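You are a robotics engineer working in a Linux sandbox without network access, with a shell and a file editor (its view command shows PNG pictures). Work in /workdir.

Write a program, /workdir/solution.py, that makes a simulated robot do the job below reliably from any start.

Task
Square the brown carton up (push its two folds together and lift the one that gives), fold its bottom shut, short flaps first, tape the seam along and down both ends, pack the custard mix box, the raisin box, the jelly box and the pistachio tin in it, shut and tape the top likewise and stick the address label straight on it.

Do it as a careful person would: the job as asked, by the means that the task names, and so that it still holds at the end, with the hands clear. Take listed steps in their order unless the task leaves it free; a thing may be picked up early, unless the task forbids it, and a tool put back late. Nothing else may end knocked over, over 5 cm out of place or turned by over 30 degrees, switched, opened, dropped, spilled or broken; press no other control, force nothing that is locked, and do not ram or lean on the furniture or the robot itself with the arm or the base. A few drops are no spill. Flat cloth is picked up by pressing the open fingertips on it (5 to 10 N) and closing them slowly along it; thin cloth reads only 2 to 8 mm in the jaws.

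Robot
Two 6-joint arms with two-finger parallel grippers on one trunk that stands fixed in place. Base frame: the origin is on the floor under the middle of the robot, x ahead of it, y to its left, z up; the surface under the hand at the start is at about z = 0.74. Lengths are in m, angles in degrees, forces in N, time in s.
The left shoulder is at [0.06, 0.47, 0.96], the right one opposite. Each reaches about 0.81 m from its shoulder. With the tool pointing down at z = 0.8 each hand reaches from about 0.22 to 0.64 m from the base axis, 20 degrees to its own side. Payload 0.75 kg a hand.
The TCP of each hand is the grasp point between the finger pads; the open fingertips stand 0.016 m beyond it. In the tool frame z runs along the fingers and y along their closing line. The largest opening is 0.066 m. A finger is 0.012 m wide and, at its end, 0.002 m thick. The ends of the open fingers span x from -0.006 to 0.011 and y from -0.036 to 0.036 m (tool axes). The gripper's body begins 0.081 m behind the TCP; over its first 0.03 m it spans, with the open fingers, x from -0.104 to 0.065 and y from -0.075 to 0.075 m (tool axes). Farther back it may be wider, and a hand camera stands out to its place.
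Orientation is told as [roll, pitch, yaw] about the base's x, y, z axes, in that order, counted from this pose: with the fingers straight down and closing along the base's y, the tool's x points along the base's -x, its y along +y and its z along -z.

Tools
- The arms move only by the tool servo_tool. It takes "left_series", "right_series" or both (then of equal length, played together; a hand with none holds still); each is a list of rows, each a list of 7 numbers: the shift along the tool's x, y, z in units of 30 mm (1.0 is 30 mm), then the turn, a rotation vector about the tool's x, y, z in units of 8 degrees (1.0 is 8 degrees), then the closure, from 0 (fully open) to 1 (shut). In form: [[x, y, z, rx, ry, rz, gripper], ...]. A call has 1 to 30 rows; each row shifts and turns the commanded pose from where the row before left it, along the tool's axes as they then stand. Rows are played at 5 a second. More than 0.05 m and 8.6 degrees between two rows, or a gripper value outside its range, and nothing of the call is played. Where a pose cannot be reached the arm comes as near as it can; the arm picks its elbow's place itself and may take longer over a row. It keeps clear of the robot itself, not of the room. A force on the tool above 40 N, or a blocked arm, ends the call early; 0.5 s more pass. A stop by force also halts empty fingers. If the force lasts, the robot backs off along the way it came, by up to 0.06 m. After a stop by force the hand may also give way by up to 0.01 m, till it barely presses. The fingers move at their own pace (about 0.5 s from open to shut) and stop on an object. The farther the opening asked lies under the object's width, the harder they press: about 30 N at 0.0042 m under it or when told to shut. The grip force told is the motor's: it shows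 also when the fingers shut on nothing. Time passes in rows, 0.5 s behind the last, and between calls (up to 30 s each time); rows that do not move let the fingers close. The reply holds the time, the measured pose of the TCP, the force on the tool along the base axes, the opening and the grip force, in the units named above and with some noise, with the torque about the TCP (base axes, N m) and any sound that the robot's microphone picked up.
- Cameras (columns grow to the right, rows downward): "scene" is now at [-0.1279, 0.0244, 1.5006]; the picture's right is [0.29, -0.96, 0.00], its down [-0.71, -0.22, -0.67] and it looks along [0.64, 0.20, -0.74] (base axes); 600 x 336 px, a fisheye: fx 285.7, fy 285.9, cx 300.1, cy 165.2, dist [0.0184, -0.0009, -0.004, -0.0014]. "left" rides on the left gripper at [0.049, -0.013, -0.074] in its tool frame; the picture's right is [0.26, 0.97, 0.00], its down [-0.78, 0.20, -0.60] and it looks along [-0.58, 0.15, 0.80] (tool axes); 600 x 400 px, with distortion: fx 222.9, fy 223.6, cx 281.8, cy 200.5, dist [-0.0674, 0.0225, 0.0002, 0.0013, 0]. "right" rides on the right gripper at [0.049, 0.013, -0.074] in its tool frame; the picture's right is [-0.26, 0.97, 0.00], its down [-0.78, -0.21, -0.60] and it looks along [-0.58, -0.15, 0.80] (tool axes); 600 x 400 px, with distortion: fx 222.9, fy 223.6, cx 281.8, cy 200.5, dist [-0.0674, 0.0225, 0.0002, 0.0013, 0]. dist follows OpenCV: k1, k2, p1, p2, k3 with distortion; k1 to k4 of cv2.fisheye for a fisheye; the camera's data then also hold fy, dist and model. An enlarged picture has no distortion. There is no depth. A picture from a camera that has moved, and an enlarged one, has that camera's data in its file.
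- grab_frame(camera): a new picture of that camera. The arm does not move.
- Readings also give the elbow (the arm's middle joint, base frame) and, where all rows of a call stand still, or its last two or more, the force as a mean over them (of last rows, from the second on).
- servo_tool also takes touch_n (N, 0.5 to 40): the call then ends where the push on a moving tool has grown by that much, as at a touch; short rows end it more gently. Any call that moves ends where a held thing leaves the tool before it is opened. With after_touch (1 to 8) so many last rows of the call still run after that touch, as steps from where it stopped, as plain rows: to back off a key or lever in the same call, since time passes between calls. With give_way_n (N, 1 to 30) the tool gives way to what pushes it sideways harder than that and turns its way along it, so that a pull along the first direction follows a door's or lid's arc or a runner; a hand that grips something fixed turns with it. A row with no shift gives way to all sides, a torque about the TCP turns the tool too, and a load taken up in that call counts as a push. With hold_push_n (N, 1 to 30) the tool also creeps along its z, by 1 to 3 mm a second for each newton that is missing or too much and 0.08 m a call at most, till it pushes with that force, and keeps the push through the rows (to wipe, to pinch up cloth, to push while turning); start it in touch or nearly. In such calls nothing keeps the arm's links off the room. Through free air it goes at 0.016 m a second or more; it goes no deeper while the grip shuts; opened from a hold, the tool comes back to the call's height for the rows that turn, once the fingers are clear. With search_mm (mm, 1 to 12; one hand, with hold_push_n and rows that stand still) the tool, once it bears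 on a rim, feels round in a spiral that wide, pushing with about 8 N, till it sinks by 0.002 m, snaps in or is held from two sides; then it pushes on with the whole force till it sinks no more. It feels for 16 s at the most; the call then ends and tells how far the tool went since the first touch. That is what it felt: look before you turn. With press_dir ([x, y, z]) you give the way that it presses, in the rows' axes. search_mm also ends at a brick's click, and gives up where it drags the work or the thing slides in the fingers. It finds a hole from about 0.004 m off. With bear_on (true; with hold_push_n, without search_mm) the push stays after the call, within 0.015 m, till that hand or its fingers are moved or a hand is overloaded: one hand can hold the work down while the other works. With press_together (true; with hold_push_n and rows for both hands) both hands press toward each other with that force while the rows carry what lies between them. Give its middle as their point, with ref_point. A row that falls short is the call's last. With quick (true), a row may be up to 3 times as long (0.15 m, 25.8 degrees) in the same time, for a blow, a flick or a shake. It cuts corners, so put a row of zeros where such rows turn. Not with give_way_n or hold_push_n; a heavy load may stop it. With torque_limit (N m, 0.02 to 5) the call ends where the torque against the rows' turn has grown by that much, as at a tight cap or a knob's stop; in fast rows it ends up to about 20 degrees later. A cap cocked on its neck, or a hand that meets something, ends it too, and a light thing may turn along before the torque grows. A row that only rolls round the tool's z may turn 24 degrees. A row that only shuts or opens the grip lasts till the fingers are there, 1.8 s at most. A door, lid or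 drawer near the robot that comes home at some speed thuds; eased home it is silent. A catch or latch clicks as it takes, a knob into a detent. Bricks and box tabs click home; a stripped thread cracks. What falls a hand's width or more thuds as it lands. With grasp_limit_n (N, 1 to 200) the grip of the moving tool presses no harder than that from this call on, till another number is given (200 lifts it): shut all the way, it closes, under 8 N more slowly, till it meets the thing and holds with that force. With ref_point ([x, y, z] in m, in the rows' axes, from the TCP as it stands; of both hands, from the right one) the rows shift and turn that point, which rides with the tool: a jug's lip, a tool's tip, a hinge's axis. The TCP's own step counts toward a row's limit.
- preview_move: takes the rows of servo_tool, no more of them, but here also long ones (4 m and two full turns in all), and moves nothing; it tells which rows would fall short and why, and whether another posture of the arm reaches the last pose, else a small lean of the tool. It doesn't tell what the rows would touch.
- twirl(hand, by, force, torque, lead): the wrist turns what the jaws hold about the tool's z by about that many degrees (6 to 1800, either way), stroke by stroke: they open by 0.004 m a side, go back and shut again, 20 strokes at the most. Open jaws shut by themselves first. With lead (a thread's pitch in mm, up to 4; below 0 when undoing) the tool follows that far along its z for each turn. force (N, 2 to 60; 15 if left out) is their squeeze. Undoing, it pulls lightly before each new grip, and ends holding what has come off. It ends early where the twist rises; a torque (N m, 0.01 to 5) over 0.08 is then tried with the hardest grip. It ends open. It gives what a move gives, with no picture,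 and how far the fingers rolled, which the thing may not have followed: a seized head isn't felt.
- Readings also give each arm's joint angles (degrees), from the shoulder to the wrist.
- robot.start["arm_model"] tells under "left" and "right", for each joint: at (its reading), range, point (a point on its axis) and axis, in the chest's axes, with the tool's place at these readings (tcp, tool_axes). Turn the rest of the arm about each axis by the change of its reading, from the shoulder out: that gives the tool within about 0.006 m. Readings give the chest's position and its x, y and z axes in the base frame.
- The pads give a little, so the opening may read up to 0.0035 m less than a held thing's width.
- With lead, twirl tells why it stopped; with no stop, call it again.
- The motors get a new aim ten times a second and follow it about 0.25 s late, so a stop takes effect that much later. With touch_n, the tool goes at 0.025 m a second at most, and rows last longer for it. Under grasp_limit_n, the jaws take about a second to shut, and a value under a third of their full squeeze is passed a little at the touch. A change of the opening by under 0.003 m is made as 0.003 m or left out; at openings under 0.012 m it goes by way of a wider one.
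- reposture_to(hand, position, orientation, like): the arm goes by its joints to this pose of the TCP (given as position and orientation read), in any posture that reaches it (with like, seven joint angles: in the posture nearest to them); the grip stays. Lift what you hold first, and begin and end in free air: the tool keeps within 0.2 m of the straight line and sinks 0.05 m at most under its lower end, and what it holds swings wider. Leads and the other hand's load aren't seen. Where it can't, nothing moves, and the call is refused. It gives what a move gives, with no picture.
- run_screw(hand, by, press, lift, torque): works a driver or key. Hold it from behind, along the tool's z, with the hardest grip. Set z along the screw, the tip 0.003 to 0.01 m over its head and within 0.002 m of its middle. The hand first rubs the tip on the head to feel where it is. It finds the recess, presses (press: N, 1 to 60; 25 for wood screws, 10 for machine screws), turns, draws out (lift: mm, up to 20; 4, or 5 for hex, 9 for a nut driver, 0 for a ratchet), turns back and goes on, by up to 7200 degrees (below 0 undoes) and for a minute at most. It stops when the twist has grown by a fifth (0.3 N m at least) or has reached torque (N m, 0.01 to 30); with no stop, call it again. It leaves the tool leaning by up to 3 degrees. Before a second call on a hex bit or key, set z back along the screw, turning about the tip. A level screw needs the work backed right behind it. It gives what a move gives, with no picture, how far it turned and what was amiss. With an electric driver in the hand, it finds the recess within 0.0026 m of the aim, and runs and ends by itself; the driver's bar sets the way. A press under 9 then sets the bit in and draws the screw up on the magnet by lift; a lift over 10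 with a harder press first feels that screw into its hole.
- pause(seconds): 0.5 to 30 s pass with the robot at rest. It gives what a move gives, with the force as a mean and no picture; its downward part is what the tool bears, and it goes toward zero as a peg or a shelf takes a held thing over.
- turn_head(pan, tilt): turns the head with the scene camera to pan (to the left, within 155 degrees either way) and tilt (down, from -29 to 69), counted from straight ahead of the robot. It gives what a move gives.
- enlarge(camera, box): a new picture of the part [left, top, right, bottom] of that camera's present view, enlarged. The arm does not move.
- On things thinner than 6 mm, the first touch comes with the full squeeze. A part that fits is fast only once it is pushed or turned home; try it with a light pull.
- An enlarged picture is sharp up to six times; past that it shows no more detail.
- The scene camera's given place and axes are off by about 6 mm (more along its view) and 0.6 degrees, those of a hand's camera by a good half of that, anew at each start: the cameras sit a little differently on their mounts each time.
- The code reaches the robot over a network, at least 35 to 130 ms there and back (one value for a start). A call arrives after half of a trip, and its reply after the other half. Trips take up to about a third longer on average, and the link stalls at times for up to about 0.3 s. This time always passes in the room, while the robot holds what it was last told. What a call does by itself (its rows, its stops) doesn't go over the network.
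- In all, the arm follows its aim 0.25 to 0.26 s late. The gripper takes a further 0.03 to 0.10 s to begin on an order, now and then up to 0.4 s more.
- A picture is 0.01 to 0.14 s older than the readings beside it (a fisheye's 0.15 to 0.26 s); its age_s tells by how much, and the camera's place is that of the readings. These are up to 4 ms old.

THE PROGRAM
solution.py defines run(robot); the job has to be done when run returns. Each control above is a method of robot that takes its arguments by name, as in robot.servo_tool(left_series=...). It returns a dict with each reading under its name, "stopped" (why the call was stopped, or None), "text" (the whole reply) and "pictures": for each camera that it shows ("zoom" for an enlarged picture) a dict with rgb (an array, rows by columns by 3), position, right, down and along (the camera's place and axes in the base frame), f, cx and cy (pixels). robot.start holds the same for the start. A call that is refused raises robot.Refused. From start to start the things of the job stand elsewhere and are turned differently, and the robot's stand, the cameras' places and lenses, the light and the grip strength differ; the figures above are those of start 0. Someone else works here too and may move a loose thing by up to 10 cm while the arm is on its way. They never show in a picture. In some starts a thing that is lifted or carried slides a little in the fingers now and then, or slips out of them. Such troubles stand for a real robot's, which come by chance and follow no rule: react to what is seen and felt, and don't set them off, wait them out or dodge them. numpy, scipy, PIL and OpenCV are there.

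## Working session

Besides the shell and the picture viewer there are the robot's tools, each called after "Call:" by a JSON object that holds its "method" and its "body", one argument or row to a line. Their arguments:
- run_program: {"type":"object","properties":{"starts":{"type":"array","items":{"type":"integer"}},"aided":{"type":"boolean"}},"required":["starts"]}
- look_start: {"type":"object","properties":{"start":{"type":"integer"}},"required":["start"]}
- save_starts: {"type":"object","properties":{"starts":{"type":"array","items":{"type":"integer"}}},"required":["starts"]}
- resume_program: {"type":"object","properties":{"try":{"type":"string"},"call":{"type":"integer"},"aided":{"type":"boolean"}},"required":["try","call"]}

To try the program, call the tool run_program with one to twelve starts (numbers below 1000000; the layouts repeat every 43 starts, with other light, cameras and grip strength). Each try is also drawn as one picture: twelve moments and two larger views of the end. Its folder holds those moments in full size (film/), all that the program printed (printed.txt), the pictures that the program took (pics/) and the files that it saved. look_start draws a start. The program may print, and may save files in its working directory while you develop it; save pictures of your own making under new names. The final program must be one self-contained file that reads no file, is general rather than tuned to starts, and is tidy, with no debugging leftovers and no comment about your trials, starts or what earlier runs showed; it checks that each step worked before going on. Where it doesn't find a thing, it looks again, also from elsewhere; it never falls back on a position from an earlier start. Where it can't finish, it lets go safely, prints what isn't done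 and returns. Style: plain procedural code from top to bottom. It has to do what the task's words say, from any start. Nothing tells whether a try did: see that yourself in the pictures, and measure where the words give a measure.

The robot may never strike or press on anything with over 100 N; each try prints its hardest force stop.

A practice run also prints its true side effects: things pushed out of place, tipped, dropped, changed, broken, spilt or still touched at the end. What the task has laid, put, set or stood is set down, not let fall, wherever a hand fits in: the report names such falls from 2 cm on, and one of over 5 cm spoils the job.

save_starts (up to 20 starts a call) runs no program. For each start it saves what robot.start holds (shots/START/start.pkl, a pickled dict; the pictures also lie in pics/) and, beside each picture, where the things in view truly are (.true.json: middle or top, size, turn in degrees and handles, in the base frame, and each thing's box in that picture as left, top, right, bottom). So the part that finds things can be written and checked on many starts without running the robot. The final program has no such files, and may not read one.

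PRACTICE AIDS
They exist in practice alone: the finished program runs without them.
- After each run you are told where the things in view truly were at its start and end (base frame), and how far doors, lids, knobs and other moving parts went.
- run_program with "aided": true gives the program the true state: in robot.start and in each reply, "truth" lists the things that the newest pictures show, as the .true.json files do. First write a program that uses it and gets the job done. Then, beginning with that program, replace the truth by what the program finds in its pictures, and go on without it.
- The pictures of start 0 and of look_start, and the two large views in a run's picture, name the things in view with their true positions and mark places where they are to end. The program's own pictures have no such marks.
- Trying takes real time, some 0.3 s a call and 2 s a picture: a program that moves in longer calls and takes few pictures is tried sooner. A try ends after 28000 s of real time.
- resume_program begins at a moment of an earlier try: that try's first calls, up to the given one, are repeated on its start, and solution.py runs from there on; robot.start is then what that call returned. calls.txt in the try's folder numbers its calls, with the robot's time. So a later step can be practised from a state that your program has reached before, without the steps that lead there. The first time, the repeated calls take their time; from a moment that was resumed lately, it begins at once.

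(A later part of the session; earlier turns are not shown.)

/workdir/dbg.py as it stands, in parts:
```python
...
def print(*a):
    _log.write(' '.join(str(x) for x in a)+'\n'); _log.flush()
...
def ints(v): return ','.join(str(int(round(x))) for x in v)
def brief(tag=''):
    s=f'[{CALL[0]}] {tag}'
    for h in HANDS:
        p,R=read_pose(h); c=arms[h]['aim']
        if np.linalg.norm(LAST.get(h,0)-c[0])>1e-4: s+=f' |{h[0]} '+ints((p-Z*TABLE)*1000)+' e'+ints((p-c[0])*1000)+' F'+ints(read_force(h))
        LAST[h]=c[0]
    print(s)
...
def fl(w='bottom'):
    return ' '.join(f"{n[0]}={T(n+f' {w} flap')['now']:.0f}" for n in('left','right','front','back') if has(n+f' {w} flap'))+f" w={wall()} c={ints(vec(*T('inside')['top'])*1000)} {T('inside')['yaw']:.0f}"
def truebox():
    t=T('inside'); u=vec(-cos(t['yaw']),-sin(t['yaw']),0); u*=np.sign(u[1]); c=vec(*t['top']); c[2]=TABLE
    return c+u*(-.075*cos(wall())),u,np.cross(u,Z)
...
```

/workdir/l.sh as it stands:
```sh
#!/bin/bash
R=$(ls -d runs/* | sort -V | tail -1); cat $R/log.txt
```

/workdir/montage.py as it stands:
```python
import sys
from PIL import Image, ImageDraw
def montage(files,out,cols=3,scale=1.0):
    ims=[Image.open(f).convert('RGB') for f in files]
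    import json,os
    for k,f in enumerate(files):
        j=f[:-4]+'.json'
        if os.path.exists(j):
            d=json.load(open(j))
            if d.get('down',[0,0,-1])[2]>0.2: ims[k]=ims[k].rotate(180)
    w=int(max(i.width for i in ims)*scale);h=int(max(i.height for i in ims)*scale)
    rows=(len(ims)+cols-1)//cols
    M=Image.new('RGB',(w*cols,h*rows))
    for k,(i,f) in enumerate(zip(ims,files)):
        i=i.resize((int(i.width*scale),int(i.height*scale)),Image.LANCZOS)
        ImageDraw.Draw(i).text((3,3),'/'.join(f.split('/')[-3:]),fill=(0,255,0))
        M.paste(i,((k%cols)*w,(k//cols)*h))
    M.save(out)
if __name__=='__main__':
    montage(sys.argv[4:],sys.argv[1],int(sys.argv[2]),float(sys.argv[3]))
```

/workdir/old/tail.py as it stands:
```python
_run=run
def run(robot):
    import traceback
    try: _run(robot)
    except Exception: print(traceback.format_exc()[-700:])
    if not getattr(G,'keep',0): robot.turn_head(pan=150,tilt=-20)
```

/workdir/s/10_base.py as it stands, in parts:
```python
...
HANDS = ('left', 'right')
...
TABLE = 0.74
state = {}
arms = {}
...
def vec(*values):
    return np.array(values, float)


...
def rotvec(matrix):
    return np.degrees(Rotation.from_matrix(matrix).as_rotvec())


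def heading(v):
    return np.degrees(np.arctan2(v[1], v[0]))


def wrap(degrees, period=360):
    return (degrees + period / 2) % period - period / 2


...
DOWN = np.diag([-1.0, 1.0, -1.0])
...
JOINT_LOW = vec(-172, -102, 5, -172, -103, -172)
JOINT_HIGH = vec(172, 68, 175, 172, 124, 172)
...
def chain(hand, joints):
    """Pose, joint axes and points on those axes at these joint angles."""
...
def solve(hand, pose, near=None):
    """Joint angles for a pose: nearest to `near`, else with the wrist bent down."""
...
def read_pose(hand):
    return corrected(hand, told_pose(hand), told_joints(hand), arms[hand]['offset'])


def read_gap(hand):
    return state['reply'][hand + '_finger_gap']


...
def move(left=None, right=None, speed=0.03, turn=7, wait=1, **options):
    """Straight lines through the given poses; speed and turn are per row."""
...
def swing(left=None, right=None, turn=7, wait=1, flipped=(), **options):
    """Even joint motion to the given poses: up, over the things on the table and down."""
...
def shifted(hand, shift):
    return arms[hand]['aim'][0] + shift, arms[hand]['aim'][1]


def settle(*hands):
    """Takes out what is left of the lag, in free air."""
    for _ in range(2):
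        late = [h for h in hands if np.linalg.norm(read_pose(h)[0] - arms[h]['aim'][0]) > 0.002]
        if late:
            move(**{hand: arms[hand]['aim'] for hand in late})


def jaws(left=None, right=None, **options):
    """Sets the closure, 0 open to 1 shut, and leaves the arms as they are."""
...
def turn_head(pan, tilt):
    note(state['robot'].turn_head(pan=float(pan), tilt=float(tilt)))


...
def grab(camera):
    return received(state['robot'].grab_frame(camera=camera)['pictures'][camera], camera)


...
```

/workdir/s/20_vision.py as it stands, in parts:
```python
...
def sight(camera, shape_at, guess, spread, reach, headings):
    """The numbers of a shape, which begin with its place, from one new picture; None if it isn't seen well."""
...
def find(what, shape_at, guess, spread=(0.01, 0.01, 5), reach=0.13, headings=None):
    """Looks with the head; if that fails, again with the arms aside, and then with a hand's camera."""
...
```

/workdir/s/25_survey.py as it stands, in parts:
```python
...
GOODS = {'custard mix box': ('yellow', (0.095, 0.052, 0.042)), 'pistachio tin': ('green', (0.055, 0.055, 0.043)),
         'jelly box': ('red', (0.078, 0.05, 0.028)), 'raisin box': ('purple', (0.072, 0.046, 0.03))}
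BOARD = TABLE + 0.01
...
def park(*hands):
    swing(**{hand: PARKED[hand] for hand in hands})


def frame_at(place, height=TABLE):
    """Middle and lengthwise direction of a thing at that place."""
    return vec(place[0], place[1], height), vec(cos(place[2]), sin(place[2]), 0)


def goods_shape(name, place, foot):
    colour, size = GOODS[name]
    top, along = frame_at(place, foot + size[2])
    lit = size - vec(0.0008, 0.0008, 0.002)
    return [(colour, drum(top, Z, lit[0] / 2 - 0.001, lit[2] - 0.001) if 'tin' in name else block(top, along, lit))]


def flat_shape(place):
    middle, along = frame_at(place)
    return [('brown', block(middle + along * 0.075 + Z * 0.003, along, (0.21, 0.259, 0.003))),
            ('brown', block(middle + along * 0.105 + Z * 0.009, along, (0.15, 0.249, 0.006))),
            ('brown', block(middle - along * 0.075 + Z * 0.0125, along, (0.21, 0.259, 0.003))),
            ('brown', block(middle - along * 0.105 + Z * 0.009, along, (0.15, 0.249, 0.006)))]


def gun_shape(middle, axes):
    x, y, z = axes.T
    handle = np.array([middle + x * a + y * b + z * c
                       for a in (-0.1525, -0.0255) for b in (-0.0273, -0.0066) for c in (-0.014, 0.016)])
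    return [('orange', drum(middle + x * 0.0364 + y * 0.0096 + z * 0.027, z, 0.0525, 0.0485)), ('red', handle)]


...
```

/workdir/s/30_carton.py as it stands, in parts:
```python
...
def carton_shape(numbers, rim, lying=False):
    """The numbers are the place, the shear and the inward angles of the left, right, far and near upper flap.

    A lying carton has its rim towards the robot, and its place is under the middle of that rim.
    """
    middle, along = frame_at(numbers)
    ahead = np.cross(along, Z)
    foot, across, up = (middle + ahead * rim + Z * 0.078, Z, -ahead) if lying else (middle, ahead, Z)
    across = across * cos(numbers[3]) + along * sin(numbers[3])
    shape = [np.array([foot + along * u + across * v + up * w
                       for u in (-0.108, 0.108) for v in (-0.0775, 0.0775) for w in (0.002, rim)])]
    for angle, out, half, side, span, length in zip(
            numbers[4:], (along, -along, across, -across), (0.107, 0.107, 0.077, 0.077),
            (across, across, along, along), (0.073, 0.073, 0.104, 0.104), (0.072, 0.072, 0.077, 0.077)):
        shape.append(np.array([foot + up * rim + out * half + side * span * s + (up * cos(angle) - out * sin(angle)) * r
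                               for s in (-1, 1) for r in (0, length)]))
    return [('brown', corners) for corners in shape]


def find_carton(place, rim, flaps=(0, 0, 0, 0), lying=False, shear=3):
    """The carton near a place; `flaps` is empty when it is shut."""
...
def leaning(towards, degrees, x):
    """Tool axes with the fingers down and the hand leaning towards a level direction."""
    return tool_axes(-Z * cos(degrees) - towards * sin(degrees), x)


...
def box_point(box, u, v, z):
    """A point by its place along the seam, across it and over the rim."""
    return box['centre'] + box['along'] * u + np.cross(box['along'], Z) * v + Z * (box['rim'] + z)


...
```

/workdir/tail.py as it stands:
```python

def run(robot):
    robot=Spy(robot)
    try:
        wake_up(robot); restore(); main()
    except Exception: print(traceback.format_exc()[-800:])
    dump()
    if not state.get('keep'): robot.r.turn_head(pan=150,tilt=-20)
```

```bash
cd /workdir && python3 - <<'EOF'
s=open('s/25_survey.py').read()
a=s.index('def flat_shape('); b=s.index('def gun_shape(')
s=s[:a]+'''def flat_shape(place):
    """The place is the middle between the two folds, and its heading points to the left one."""
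    middle, along = frame_at(place)
    panels = ((0.13, (0, 0.004), (0.179, 0.004)), (0.127, (0.03, 0.01), (0.179, 0.005)), (0.13, (-0.182, 0.011), (0.03, 0.012)))
    return [('brown', np.array([middle + along * u + np.cross(along, Z) * v + Z * z for u, z in ends for v in (-half, half)]))
            for half, *ends in panels]


'''+s[b:]
open('s/25_survey.py','w').write(s)
s=open('s/30_carton.py').read()
s=s.replace("(0.073, 0.073, 0.104, 0.104), (0.072, 0.072, 0.077, 0.077)","(0.0715, 0.0715, 0.103, 0.103), (0.073, 0.073, 0.079, 0.079)")
open('s/30_carton.py','w').write(s)
EOF
cat > s/50_pack.py <<'EOF'
# ---------------------------------------------------------------- packing

SPOT = vec(0.29, -0.035, 0)
FLOOR = TABLE + 0.008


def roomiest(hand, poses):
    """Of several poses, the one that leaves the joints most room."""
    def room(pose):
        joints = solve(hand, pose)
        if joints is None:
            return -999
        return min((joints - JOINT_LOW).min(), (JOINT_HIGH - joints).min(), 40) - abs(joints[5]) / 100
    return max(poses, key=room)


def goods_grip(name, numbers, side, lean):
    """The hand over a thing at (x, y, heading, foot), with its camera towards that side."""
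    return frame_at(numbers, numbers[3] + GOODS[name][1][2] - 0.016)[0], leaning(-side, lean, side)


def take_goods(hand, name, numbers, lean):
    """Looks, picks the thing up and lifts it a little. Gives its corners in the tool's axes."""
    def shape_at(numbers):
        return goods_shape(name, numbers, numbers[3])

    def grip(numbers):
        along = frame_at(numbers)[1]
        sides = (X, -X, Y, -Y)[:2 if lean else 4] if 'tin' in name else (along, -along)
        return roomiest(hand, [goods_grip(name, numbers, side, lean) for side in sides])

    spread, headings = (0.01, 0.01, 5, 0.005), range(0, 180, 10)
    for _ in range(6):
        place, axes = grip(numbers)
        arms[hand]['grip'] = 0.0
        swing(**{hand: (place + Z * 0.07, axes)}, wait=3)
        near = sight(hand, shape_at, numbers, spread, 0.06, headings)
        if near is None:
            park(hand)
            numbers = find(name, shape_at, numbers, (0.01, 0.01, 5, 0.0001), headings=headings)
            continue
        numbers, before = near, place
        place, axes = grip(numbers)
        if np.linalg.norm(place - before) > 0.02 or np.linalg.norm(rotvec(axes.T @ arms[hand]['aim'][1])) > 25:
            continue
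        move(**{hand: (place + Z * 0.028, axes)}, speed=0.015)
        settle(hand)
        if move(**{hand: (place, axes)}, speed=0.006, touch_n=8):
            jaws(**{hand: 1}, grasp_limit_n=10)
            brief(f'take {name} {read_gap(hand)}')
            place, axes = read_pose(hand)
            held = (shape_at(numbers)[0][1] - place) @ axes
            if abs(read_gap(hand) - GOODS[name][1][1]) < 0.006 and move(**{hand: shifted(hand, Z * 0.03)}, speed=0.01):
                arms[hand]['load'] = held
                return
            jaws(**{hand: 0})
        move(**{hand: shifted(hand, Z * 0.07)}, speed=0.015)
    raise RuntimeError(f'the {name} cannot be picked up')


def set_down(hand, pose, height):
    """Lowers what the hand holds from that height till it stands, lets go and rises again."""
    place, axes = pose
    swing(**{hand: (place + Z * height, axes)})
    settle(hand)
    done = move(**{hand: (place + Z * 0.012, axes)}, speed=0.006, touch_n=8)
    brief(f'near {done}')
    move(**{hand: (place - Z * 0.001, axes)}, speed=0.004, free=False)
    brief('down')
    jaws(**{hand: 0})
    arms[hand]['load'] = np.zeros((1, 3))
    move(**{hand: (place + Z * height, axes)}, speed=0.015)


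def pack(name, end, foot):
    size = GOODS[name][1]
    take_goods('left', name, np.append(state['places'][name], BOARD), 0)
    spot = np.append(SPOT, TABLE)
    set_down('left', roomiest('left', [goods_grip(name, spot, side, 0) for side in (X, -X)]), 0.06)
    swing(left=(vec(0.3, 0.3, 0.95), DOWN))
    take_goods('right', name, spot, 10)
    box = state['box']
    inside = vec(*box_point(box, 0.046 * end, 0, 0)[:2], 0, foot)
    set_down('right', goods_grip(name, inside, box['along'] * end, 10), 0.22 - (foot - TABLE))
EOF
cat > x/k.py <<'EOF'
def inject():
    state['mounts']={'left':vec(-0.0022,-0.0037,-0.0051,-0.0357,-0.0687,0.0355),'right':vec(-0.0002,0.0005,-0.0034,-0.2099,0.2664,0.2147),'scene':vec(-0.0031,-0.0026,-0.0063,0.437,-0.0217,-0.1565)}
    state['places']={'custard mix box':vec(0.2897,0.1955,92.7835),'pistachio tin':vec(0.2895,0.3208,0.),'jelly box':vec(0.4,0.3106,-2.937),'raisin box':vec(0.4003,0.1906,92.9732),'tape gun':vec(0.4707,-0.4406,10.0809)}
    for h,o in zip(HANDS,(vec(-0.1082,0.0668,-0.1345,0.0221,0.0115,-3.0437),vec(-0.5223,-0.0793,0.1445,1.407,-0.7688,1.5786))):
        arms[h].update(offset=o,joints=arms[h]['joints']+o); arms[h]['aim']=chain(h,arms[h]['joints'])[0]
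    turn_head(-4,52)
def inbox(n):
    t=TR[n]; c,u,a=truebox(); o=vec(*t['centre'])-c; return f"{n[:4]} uvz={ints(vec(o@u,o@a,o[2])*1000)} yaw={wrap(t['yaw']-heading(u),180):.0f} tilt={t.get('tilt')}"
EOF
cat > x/a.py <<'EOF'
def main():
    inject(); state['heap']=(vec(.38,-.212,TABLE),.17,.19); park(*HANDS)
    for n,e,f in (('custard mix box',-1,0),('pistachio tin',1,0),('jelly box',-1,.042),('raisin box',1,.043)):
        state['box']=find_carton((.38,-.212,117),.11,(0,0,-20,-25)); print(fl('top'))
        pack(n,e,FLOOR+f); park('right'); grab('scene'); print(inbox(n),fl('top'))
    find_carton((.38,-.212,117),.11,(0,0,-20,-25))
EOF
./b.py k,a 62 9
```

```text
resume 062_start19 178
```

Call:
{"method": "resume_program", "body": {
  "try": "062_start19",
  "call": 178,
  "aided": true
}}

```text
start 19: the program ran to its end; ended at 698 s after 144 calls; force stops 0; side effects: none; picture: runs/068_start19/film.png
truly, at the start (base frame, m): brown carton middle [0.397, -0.025, 0.742], turned -90.0 degrees; custard mix box middle [0.288, 0.195, 0.771], turned -87.0 degrees; brown carton inside top [0.35, -0.025, 0.818], turned -90.0 degrees; raisin box middle [0.398, 0.19, 0.765], turned -87.0 degrees; jelly box middle [0.398, 0.31, 0.764], turned -3.0 degrees; pistachio tin middle [0.288, 0.32, 0.771], turned -90.0 degrees; address label middle [0.572, 0.2, 0.815], turned -90.0 degrees; brown carton left bottom flap middle [0.31, 0.005, 0.748], turned to 0.0 degrees (shut 90.0, open 0.0); brown carton front bottom flap middle [0.306, -0.025, 0.742], turned to 0.0 degrees (shut 90.0, open 0.0); brown carton left wall middle [0.397, 0.005, 0.748], turned to 2.0 degrees (shut 90.0, open 0.0); brown carton back bottom flap middle [0.306,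 -0.175, 0.751], turned to 0.0 degrees (shut 90.0, open 0.0); brown carton back wall middle [0.397, -0.175, 0.751], turned to 178.0 degrees (shut 90.0, open 0.0); brown carton left top flap middle [0.485, 0.005, 0.748], turned to 0.0 degrees (shut 90.0, open 0.0); brown carton front top flap middle [0.489, -0.025, 0.742], turned to 0.0 degrees (shut 90.0, open 0.0); brown carton back top flap middle [0.489, -0.175, 0.751], turned to 0.0 degrees (shut 90.0, open 0.0); goods board middle [0.348, 0.25, 0.745], turned -90.0 degrees
truly, at the end (base frame, m): brown carton middle [0.44, -0.18, 0.795], turned -61.0 degrees; custard mix box middle [0.39, -0.256, 0.768], turned -61.0 degrees; raisin box middle [0.346, -0.177, 0.805], turned 120.0 degrees; jelly box middle [0.394, -0.257, 0.803], turned -61.0 degrees; pistachio tin middle [0.347, -0.176, 0.769], turned 30.0 degrees; address label middle [0.572, 0.2, 0.815], turned -90.0 degrees; goods board middle [0.348, 0.25, 0.745], turned -90.0 degrees; label feeder middle [0.598, 0.2, 0.777], turned -90.0 degrees; brown carton right top flap middle [0.425, -0.31, 0.882], turned to 0.0 degrees (shut 90.0, open 0.0); red tape gun middle [0.478, -0.43, 0.769], turned 16.0 degrees; brown carton back top flap middle [0.29, -0.263, 0.882], turned to -28.2 degrees (shut 90.0, open 0.0); brown carton right wall middle [0.425, -0.31, 0.795], turned to 90.0 degrees (shut 90.0, open 0.0); brown carton left top flap middle [0.321, -0.124, 0.882], turned to 0.1 degrees (shut 90.0, open 0.0); brown carton back wall middle [0.306, -0.254, 0.795], turned to 90.0 degrees (shut 90.0, open 0.0)
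truly, parts that move: brown carton left bottom flap turns from 90 (shut) to 0 (open) degrees: 0 at the start, 0 to 89.8 on the way, 89.7 at the end; brown carton front bottom flap turns from 90 (shut) to 0 (open) degrees: 0 at the start, 0 to 90.1 on the way, 90 at the end; brown carton left wall turns from 90 (shut) to 0 (open) degrees: 2 at the start, 2 to 90 on the way, 90 at the end; brown carton back bottom flap turns from 90 (shut) to 0 (open) degrees: 0 at the start, 0 to 90.1 on the way, 90 at the end; brown carton back wall turns from 90 (shut) to 0 (open) degrees: 178 at the start, 90 to 178 on the way, 90 at the end; brown carton left top flap turns from 90 (shut) to 0 (open) degrees: 0 at the start, 0 to 0.1 on the way, 0.1 at the end; brown carton front top flap turns from 90 (shut) to 0 (open) degrees: 0 at the start, -38.5 to 0 on the way, -19.9 at the end; brown carton back top flap turns from 90 (shut) to 0 (open) degrees: 0 at the start, -51.5 to 1 on the way, -28.2 at the end
```

```bash
cd /workdir && ./l.sh
```

```text
[4] seen 1 scene 372,-217 [119.8  -0.7  -8.4  -0.9 -18.9 -28. ] 0.80 201
l=0 r=0 f=-20 b=-28 w=90.0 c=373,-217,748 -61
[6] seen 2 left 290,195 [93.   0.7] 0.75 64
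STOP 9 stopped in row 4 (left hand): the force on the tool changed by as much as was asked; the commanded pose now li
[12] seen 3 left 338,191 [93.6  0.7] 0.70 51
[14] seen 4 left 330,191 [93.9  0.7] 0.74 62
[18] take custard mix box 0.0513 |l 327,193,34 e-4,1,-2 F-2,2,5 |r 296,-638,252 e-4,2,-8 F0,-1,1
[21] near True |l 289,-33,38 e-1,2,0 F0,-1,0
[22] down |l 289,-35,25 e-1,0,0 F1,-2,1
[28] seen 5 right 292,-33 [1.3 0.7] 0.96 54
[33] take custard mix box 0.0513 |l 303,301,217 e3,1,7 F2,-2,0 |r 292,-34,31 e-1,-1,2 F-1,-1,3
[38] near True |r 393,-254,49 e-2,3,3 F0,0,0
[39] down |r 393,-255,36 e-3,2,3 F-4,-1,8
cust uvz=-42,-4,28 yaw=-0 tilt=0 l=0 r=0 f=-20 b=-28 w=90.0 c=373,-217,748 -61
[45] seen 6 scene 374,-217 [119.8  -0.3  -8.5  -0.1 -18.2 -28.6] 0.91 193
l=0 r=0 f=-20 b=-28 w=90.0 c=373,-217,748 -61
[47] seen 7 left 289,320 [0.  0.8] 0.87 26
[50] take pistachio tin 0.054 |l 288,321,36 e-1,1,-2 F-1,1,3 |r 296,-636,253 e-4,4,-7 F1,-1,0
[55] near True |l 291,-37,45 e1,-2,6 F0,-1,1
[56] down |l 292,-34,27 e2,1,1 F0,1,2
[62] seen 8 right 292,-32 [0.  0.7] 1.00 31
[65] take pistachio tin 0.0541 |l 301,299,216 e1,-1,6 F1,-1,0 |r 292,-32,24 e1,0,-1 F-1,0,3
[72] near True |r 346,-177,49 e-4,1,2 F1,0,1
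[73] down |r 350,-176,35 e0,1,1 F0,0,2
pist uvz=48,-3,29 yaw=-89 tilt=0 l=0 r=0 f=-20 b=-28 w=90.0 c=373,-217,748 -61
[79] seen 9 scene 374,-218 [119.8  -0.2  -8.6  -0.  -18.1 -28.7] 0.90 194
l=0 r=0 f=-20 b=-28 w=90.0 c=373,-217,748 -61
[81] seen 10 left 400,310 [-2.9  0.8] 1.00 68
[85] take jelly box 0.0493 |l 398,311,23 e-2,1,0 F0,-1,4 |r 296,-637,253 e-4,3,-7 F3,-2,0
[88] near True |l 288,-32,21 e-2,3,-3 F0,-1,0
[89] down |l 289,-36,11 e-1,-1,0 F-4,8,2
[95] seen 11 right 292,-36 [0.  0.7] 1.00 43
[99] take jelly box 0.0494 |l 301,301,217 e1,1,7 F2,-1,0 |r 292,-36,15 e-1,0,0 F-1,0,4
[104] near True |r 396,-255,77 e0,2,3 F0,0,0
[105] down |r 396,-256,63 e-1,1,2 F-1,0,6
jell uvz=-45,-1,63 yaw=-0 tilt=0 l=0 r=0 f=-20 b=-28 w=90.0 c=373,-217,748 -61
[111] seen 12 scene 374,-217 [119.7  -0.3  -8.6  -0.1 -18.2 -28.7] 0.90 193
l=0 r=0 f=-20 b=-28 w=90.0 c=373,-217,748 -61
[113] seen 13 left 400,191 [93.1  0.8] 0.80 52
[117] take raisin box 0.0453 |l 399,193,24 e0,2,0 F1,-1,6 |r 298,-635,253 e-2,5,-7 F2,-2,-1
[121] near True |l 291,-34,26 e1,1,0 F1,-1,1
[122] down |l 292,-36,15 e2,-1,2 F-1,4,1
[128] seen 14 right 295,-35 [1.4 0.7] 1.00 40
[132] take raisin box 0.0453 |l 301,300,216 e1,0,6 F1,-1,0 |r 294,-37,15 e-1,-2,-2 F-2,-2,2
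[136] near True |r 349,-177,81 e-2,1,4 F1,1,1
[137] down |r 349,-177,65 e-2,0,1 F0,0,1
rais uvz=48,-4,65 yaw=1 tilt=0 l=0 r=0 f=-20 b=-28 w=90.0 c=373,-217,748 -61
[143] seen 15 scene 374,-217 [119.7  -0.3  -8.5  -0.2 -18.2 -28.6] 0.89 192
```

```bash
cd /workdir && for r in 050 051 052; do echo == $r; sed -n '/^def main/,/^BASE/p' runs/${r}_*/solution.py | cut -c1-330; done; tail -32 runs/050_*/log.txt | cut -c1-200; cat runs/052_*/log.txt | cut -c1-200
```

```text
== 050
def main():
    t=vec(cos(126),sin(126),0); b=T('back bottom flap'); u=unit(vec(*b['axis'])*vec(1,1,0)); u*=np.sign(u[1])
    stand_up(vec(*b['pivot']),u,vec(.372,-.203,TABLE),t,.181)
    turn_head(-12,50); grab('scene'); brief('stood '+fl()); box=tbox(.181) if 'DRY' not in globals() else dict(centre=vec(.368,-.188,TABLE),along=t,rim=.181); state['box']=box
    fold_short_flaps(box); fold_long_flaps(box); grab('scene'); 
    if 'DRY' not in globals(): box=state['box']=tbox(.181)
    take_over_seam(box); grab('scene'); brief(fl())
    if 'DRY' in globals(): TR['red tape gun']={'centre': [0.468, -0.44, 0.769],'yaw': 10.0, 'tilt': 0,'handles': [[0.379, -0.473, 0.769]]}
    pick(); tape()

BASE=27
== 051
def main():
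    box=state['box']; t=box['along']
    for z,f in ((-.02,6),(0,6),(0,8),(-.02,8),(-.04,8),(-.04,10)): go(.122,z,52,-t*f,v=.004); note2(f'{z} {f}')
    for phi in (40,28,18): go(.122,-.04,phi,-t*5,v=.004); note2(f'cut {phi}')
    go(.15,-.04,25); go(.17,.04,20,v=.01); note2('off'); go(.1,.15,0,v=.02); go(-.2,.15,-10,v=.03)
    move(left=shifted('left',Z*.08)); shot(box_point(box,0.05,0,0),60)

BASE=105
== 052
def main():
    box=state['box']; t=box['along']
    jaws(left=.8); move(left=shifted('left',Z*.08)); grab('scene'); brief(fl())
    put_back()
    box=state['box']=tbox(.181); del state['gunP'],state['box']
    quarter(box['centre'],box['along'],.12,vec(.42,-.19,TABLE+.077),vec(cos(108),sin(108),0))

BASE=118
[41] l=90 r=90 f=90 b=90 w=89.8 c=366,-189,916 -56 |l 329,-130,188 e0,0,4 F-4,5,26 |r 389,-227,252 e-1,-2,-1 F0,0,-2
[47] grip roller=616,-466,29 dP=-6,0,-3 dR=1,1,2 gap=0.0219 l=90 r=90 f=90 b=90 w=89.8 c=366,-189,916 -56 |r 425,-460,7 e-6,3,-3 F-3,0,1
[50] lift roller=584,-483,102 dP=0,1,-5 dR=1,-43,0 gap=0.0218 l=90 r=90 f=90 b=90 w=89.8 c=365,-189,916 -56 |r 430,-470,207 e-1,-6,-3 F1,0,-7
[53] hang uvz=-198,7,22 e=1,1,-3 dP=5,-1,0 dR=-2,-3,1 c=365,-190 -56.0
[55] before uvz=-141,7,-47 e=0,1,-1 dP=1,-1,1 dR=-2,-1,0 c=366,-190 -56.0
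[56] -0.046 3 uvz=-120,0,-46 e=1,-2,-1 dP=0,0,1 dR=-1,0,0 c=365,-190 -56.0
   R 57 {'heard': 'rip'}
[57] -0.046 6 uvz=-120,-2,-49 e=4,-2,-2 dP=0,0,1 dR=0,0,-2 c=365,-190 -56.0
   R 58 {'heard': 'rip'}
[58] -0.025 6 uvz=-119,-1,-31 e=6,-2,-2 dP=0,-1,1 dR=-2,-1,-2 c=365,-190 -56.0
   R 59 {'heard': 'rip'}
[59] 0 6 uvz=-120,-6,-7 e=6,-2,-3 dP=0,1,0 dR=1,0,-3 c=365,-190 -56.0
   R 60 {'heard': 'rip'}
[60] edge uvz=-101,2,19 e=13,2,0 dP=0,0,1 dR=-1,-1,-1 c=365,-190 -56.0
[62] over uvz=-100,2,25 e=-2,-3,2 dP=-1,0,1 dR=-2,0,-2 c=365,-190 -56.0
[63] top uvz=-99,-4,14 e=-4,-5,1 dP=-2,1,0 dR=0,0,0 c=365,-190 -56.0
   R 64 {'heard': 'rip'}
[64] -0.07 uvz=-62,-14,15 e=0,-5,0 dP=-3,5,0 dR=6,2,1 c=365,-190 -56.0
   R 65 {'heard': 'rip'}
[65] -0.03 uvz=-21,-8,15 e=-1,-5,1 dP=-4,3,0 dR=0,1,1 c=365,-190 -56.0
   R 69 {'heard': 'rip, rip, rip'}
[69] 0.02 uvz=28,-2,15 e=0,0,8 dP=-6,4,-1 dR=-1,2,0 c=366,-190 -56.0
   R 70 {'heard': 'rip, rip'}
[70] 0.06 uvz=60,-7,14 e=3,-1,6 dP=-7,6,-2 dR=1,2,-3 c=365,-190 -56.0
   R 71 {'heard': 'rip, rip'}
[71] 0.096 uvz=92,-5,15 e=5,-1,2 dP=-6,6,-1 dR=1,2,-6 c=365,-190 -56.0
[72] end uvz=125,-3,1 e=5,-1,2 dP=-7,6,-1 dR=0,2,1 c=366,-190 -56.0
[74] edge uvz=136,-5,-14 e=5,0,2 dP=-8,7,-1 dR=1,2,1 c=366,-190 -56.0
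[75] -0.002 3 uvz=121,-3,-15 e=-4,4,0 dP=-8,6,0 dR=1,2,1 c=366,-190 -56.0
[76] -0.002 6 uvz=122,-5,-16 e=-5,3,0 dP=-8,7,-1 dR=1,2,2 c=366,-190 -56.0
[77] -0.025 6 uvz=121,-4,-33 e=-6,4,7 dP=-9,6,-1 dR=-1,2,3 c=366,-190 -56.0
[78] -0.046 6 uvz=121,-4,-56 e=-6,4,7 dP=-10,6,-1 dR=0,2,3 c=366,-190 -56.0
[3] l=90 r=90 f=90 b=90 w=90.1 c=393,-214,916 -67 |l 384,-105,259 e0,0,-5 F1,-1,-3 |r 534,-399,499 e-1,-6,0 F-3,0,-7
{'name': 'red tape gun', 'centre': [0.478, -0.429, 0.771], 'size': [0.307, 0.125, 0.058], 'yaw': 16.0, 'tilt': 1, 'foot_top_z': [0.74, 0.803], 'handles': [[0.393, -0.471, 0.773]]}
{'name': 'red tape gun', 'centre': [0.478, -0.43, 0.769], 'size': [0.307, 0.125, 0.058], 'yaw': 16.0, 'tilt': 0, 'foot_top_z': [0.74, 0.798], 'handles': [[0.392, -0.472, 0.769]]}
[13] near l=90 r=90 f=90 b=90 w=90.1 c=393,-214,916 -67 |l 344,-98,121 e1,0,1 F0,-1,2 |r 442,-330,119 e0,0,-1 F2,0,1
[14] l=90 r=90 f=90 b=90 w=90.1 c=393,-213,916 -70 |l 349,-111,120 e0,1,0 F-2,6,2 |r 434,-315,121 e-2,2,1 F3,-2,-2
[15] l=90 r=90 f=90 b=90 w=90.1 c=393,-213,916 -70
[16] 0 [0.393, -0.213, 0.916] |l 350,-111,128 e0,1,-4 F-2,5,-3 |r 434,-315,133 e-3,1,1 F3,-7,-3
[17] 0.2 [0.393, -0.21, 0.916] |l 355,-106,143 e-2,0,-3 F0,0,-3 |r 439,-312,150 e-1,0,4 F1,-8,-3
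[18] 0.4 [0.391, -0.208, 0.916] |l 362,-101,146 e-2,0,-2 F-2,5,-3 |r 443,-310,150 e0,-3,2 F-1,-8,0
[19] 0.6 [0.389, -0.205, 0.916] |l 370,-95,142 e-1,0,3 F-7,12,0 |r 448,-307,141 e1,-3,2 F-1,-9,0
[20] 0.8 [0.387, -0.204, 0.917] |l 379,-91,124 e1,-1,3 F-7,14,1 |r 454,-305,122 e3,-5,1 F-1,-10,0
[21] 1 [0.383, -0.2, 0.918] |l 386,-86,92 e1,-1,3 F-9,15,2 |r 458,-299,90 e4,-4,1 F-3,-11,1
[22] 1 [0.384, -0.2, 0.918] |l 387,-85,77 e1,-1,2 F-8,15,2 |r 460,-299,77 e5,-3,2 F0,-10,2
   T {'name': 'brown carton', 'centre': [0.308, -0.218, 0.869], 'size': [0.21, 0.106, 0.004], 'yaw': -73.0, 'tilt': 90, 'foot_top_z': [0.816, 0.922]}
   T {'name': 'brown carton inside', 'top': [0.381, -0.196, 0.916], 'size': [0.198, 0.138], 'yaw': -73.0}
   T {'name': 'brown carton left bottom flap', 'centre': [0.362, -0.13, 0.918], 'handles': [[0.394, -0.152, 0.918]], 'axis': [0.96, 0.29, 0.0], 'pivot': [0.351, -0.094, 0.918], 'now': 89.8}
   T {'name': 'brown carton back bottom flap', 'centre': [0.418, -0.185, 0.922], 'handles': [[0.4, -0.226, 0.922]], 'axis': [0.29, -0.96, 0.0], 'pivot': [0.455, -0.174, 0.922], 'now': 90.1}
   T {'name': 'brown carton back wall', 'centre': [0.455, -0.174, 0.869], 'axis': [0.0, 0.0, 1.0], 'pivot': [0.483, -0.275, 0.869], 'now': 89.9}
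   T {'name': 'brown carton left wall', 'centre': [0.351, -0.094, 0.869], 'axis': [0.0, 0.0, 1.0], 'pivot': [0.423, -0.074, 0.869], 'now': 90.1}
   T {'name': 'brown carton front bottom flap', 'centre': [0.344, -0.207, 0.922], 'handles': [[0.363, -0.166, 0.922]], 'axis': [-0.29, 0.96, 0.0], 'pivot': [0.308, -0.218, 0.922], 'now': 90.1}
   T {'name': 'brown carton back top flap', 'centre': [0.454, -0.174, 0.778], 'handles': [[0.454, -0.174, 0.748]], 'axis': [-0.29, 0.96, 0.0], 'pivot': [0.455, -0.174, 0.816], 'now': 1.2}
   T {'name': 'brown carton left top flap', 'centre': [0.351, -0.094, 0.782], 'handles': [[0.352, -0.095, 0.752]], 'axis': [-0.96, -0.29, 0.0], 'pivot': [0.351, -0.094, 0.82], 'now': 1.4}
   T {'name': 'brown carton front top flap', 'centre': [0.309, -0.218, 0.778], 'handles': [[0.309, -0.218, 0.748]], 'axis': [0.29, -0.96, 0.0], 'pivot': [0.308, -0.218, 0.816], 'now': 1.0}
   T {'name': 'brown carton right bottom flap', 'centre': [0.404, -0.247, 0.918], 'handles': [[0.367, -0.235, 0.918]], 'axis': [-0.83, -0.55, 0.0], 'pivot': [0.425, -0.279, 0.918], 'now': 89.9}
   T {'name': 'brown carton right wall', 'centre': [0.425, -0.278, 0.869], 'axis': [0.0, 0.0, 1.0], 'pivot': [0.361, -0.318, 0.869], 'now': 89.8}
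   T {'name': 'brown carton right top flap', 'centre': [0.424, -0.276, 0.782], 'handles': [[0.424, -0.276, 0.752]], 'axis': [0.84, 0.54, 0.0], 'pivot': [0.424, -0.276, 0.82], 'now': -0.0}
```

```bash
cd /workdir && cat runs/051_*/log.txt | cut -c1-170; python3 montage.py v/m.png 2 0.9 $(ls runs/051_*/pics/*zoom.png | tail -1) $(ls runs/068_*/seen_15.jpg) $(ls start0/pics/000_scene.png); ls v | head -50
```

```text
[1] -0.02 6 uvz=121,-6,-34 e=-6,5,0 dP=-8,6,-1 dR=1,2,2 c=366,-190 -56.0
[2] 0 6 uvz=122,-5,-14 e=-6,5,0 dP=-8,6,-1 dR=0,2,3 c=366,-190 -56.0
[3] 0 8 uvz=122,-4,-14 e=-8,6,3 dP=-9,6,0 dR=-1,2,3 c=366,-190 -56.0
   R 4 {'heard': 'rip'}
[4] -0.02 8 uvz=122,-5,-30 e=-9,6,8 dP=-9,6,-1 dR=0,2,5 c=366,-190 -56.0
   R 5 {'heard': 'rip'}
[5] -0.04 8 uvz=123,-5,-52 e=-10,5,8 dP=-9,6,-1 dR=0,2,5 c=366,-190 -56.0
[6] -0.04 10 uvz=123,-4,-59 e=-14,7,4 dP=-10,6,-1 dR=0,3,7 c=366,-190 -56.0
   R 7 {'heard': 'snap'}
[7] cut 40 uvz=126,-6,-55 e=-11,7,3 dP=-10,5,-2 dR=-3,3,7 c=366,-190 -56.0
[8] cut 28 uvz=132,-1,-47 e=-7,4,8 dP=-10,4,-2 dR=-3,2,6 c=366,-190 -56.0
[9] cut 18 uvz=138,0,-41 e=-5,2,10 dP=-9,4,-2 dR=-3,2,7 c=366,-190 -56.0
[11] off uvz=189,-4,34 e=3,-1,7 dP=-10,5,-2 dR=-4,2,2 c=366,-190 -56.0
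m.png
m1.png
m2.png
```

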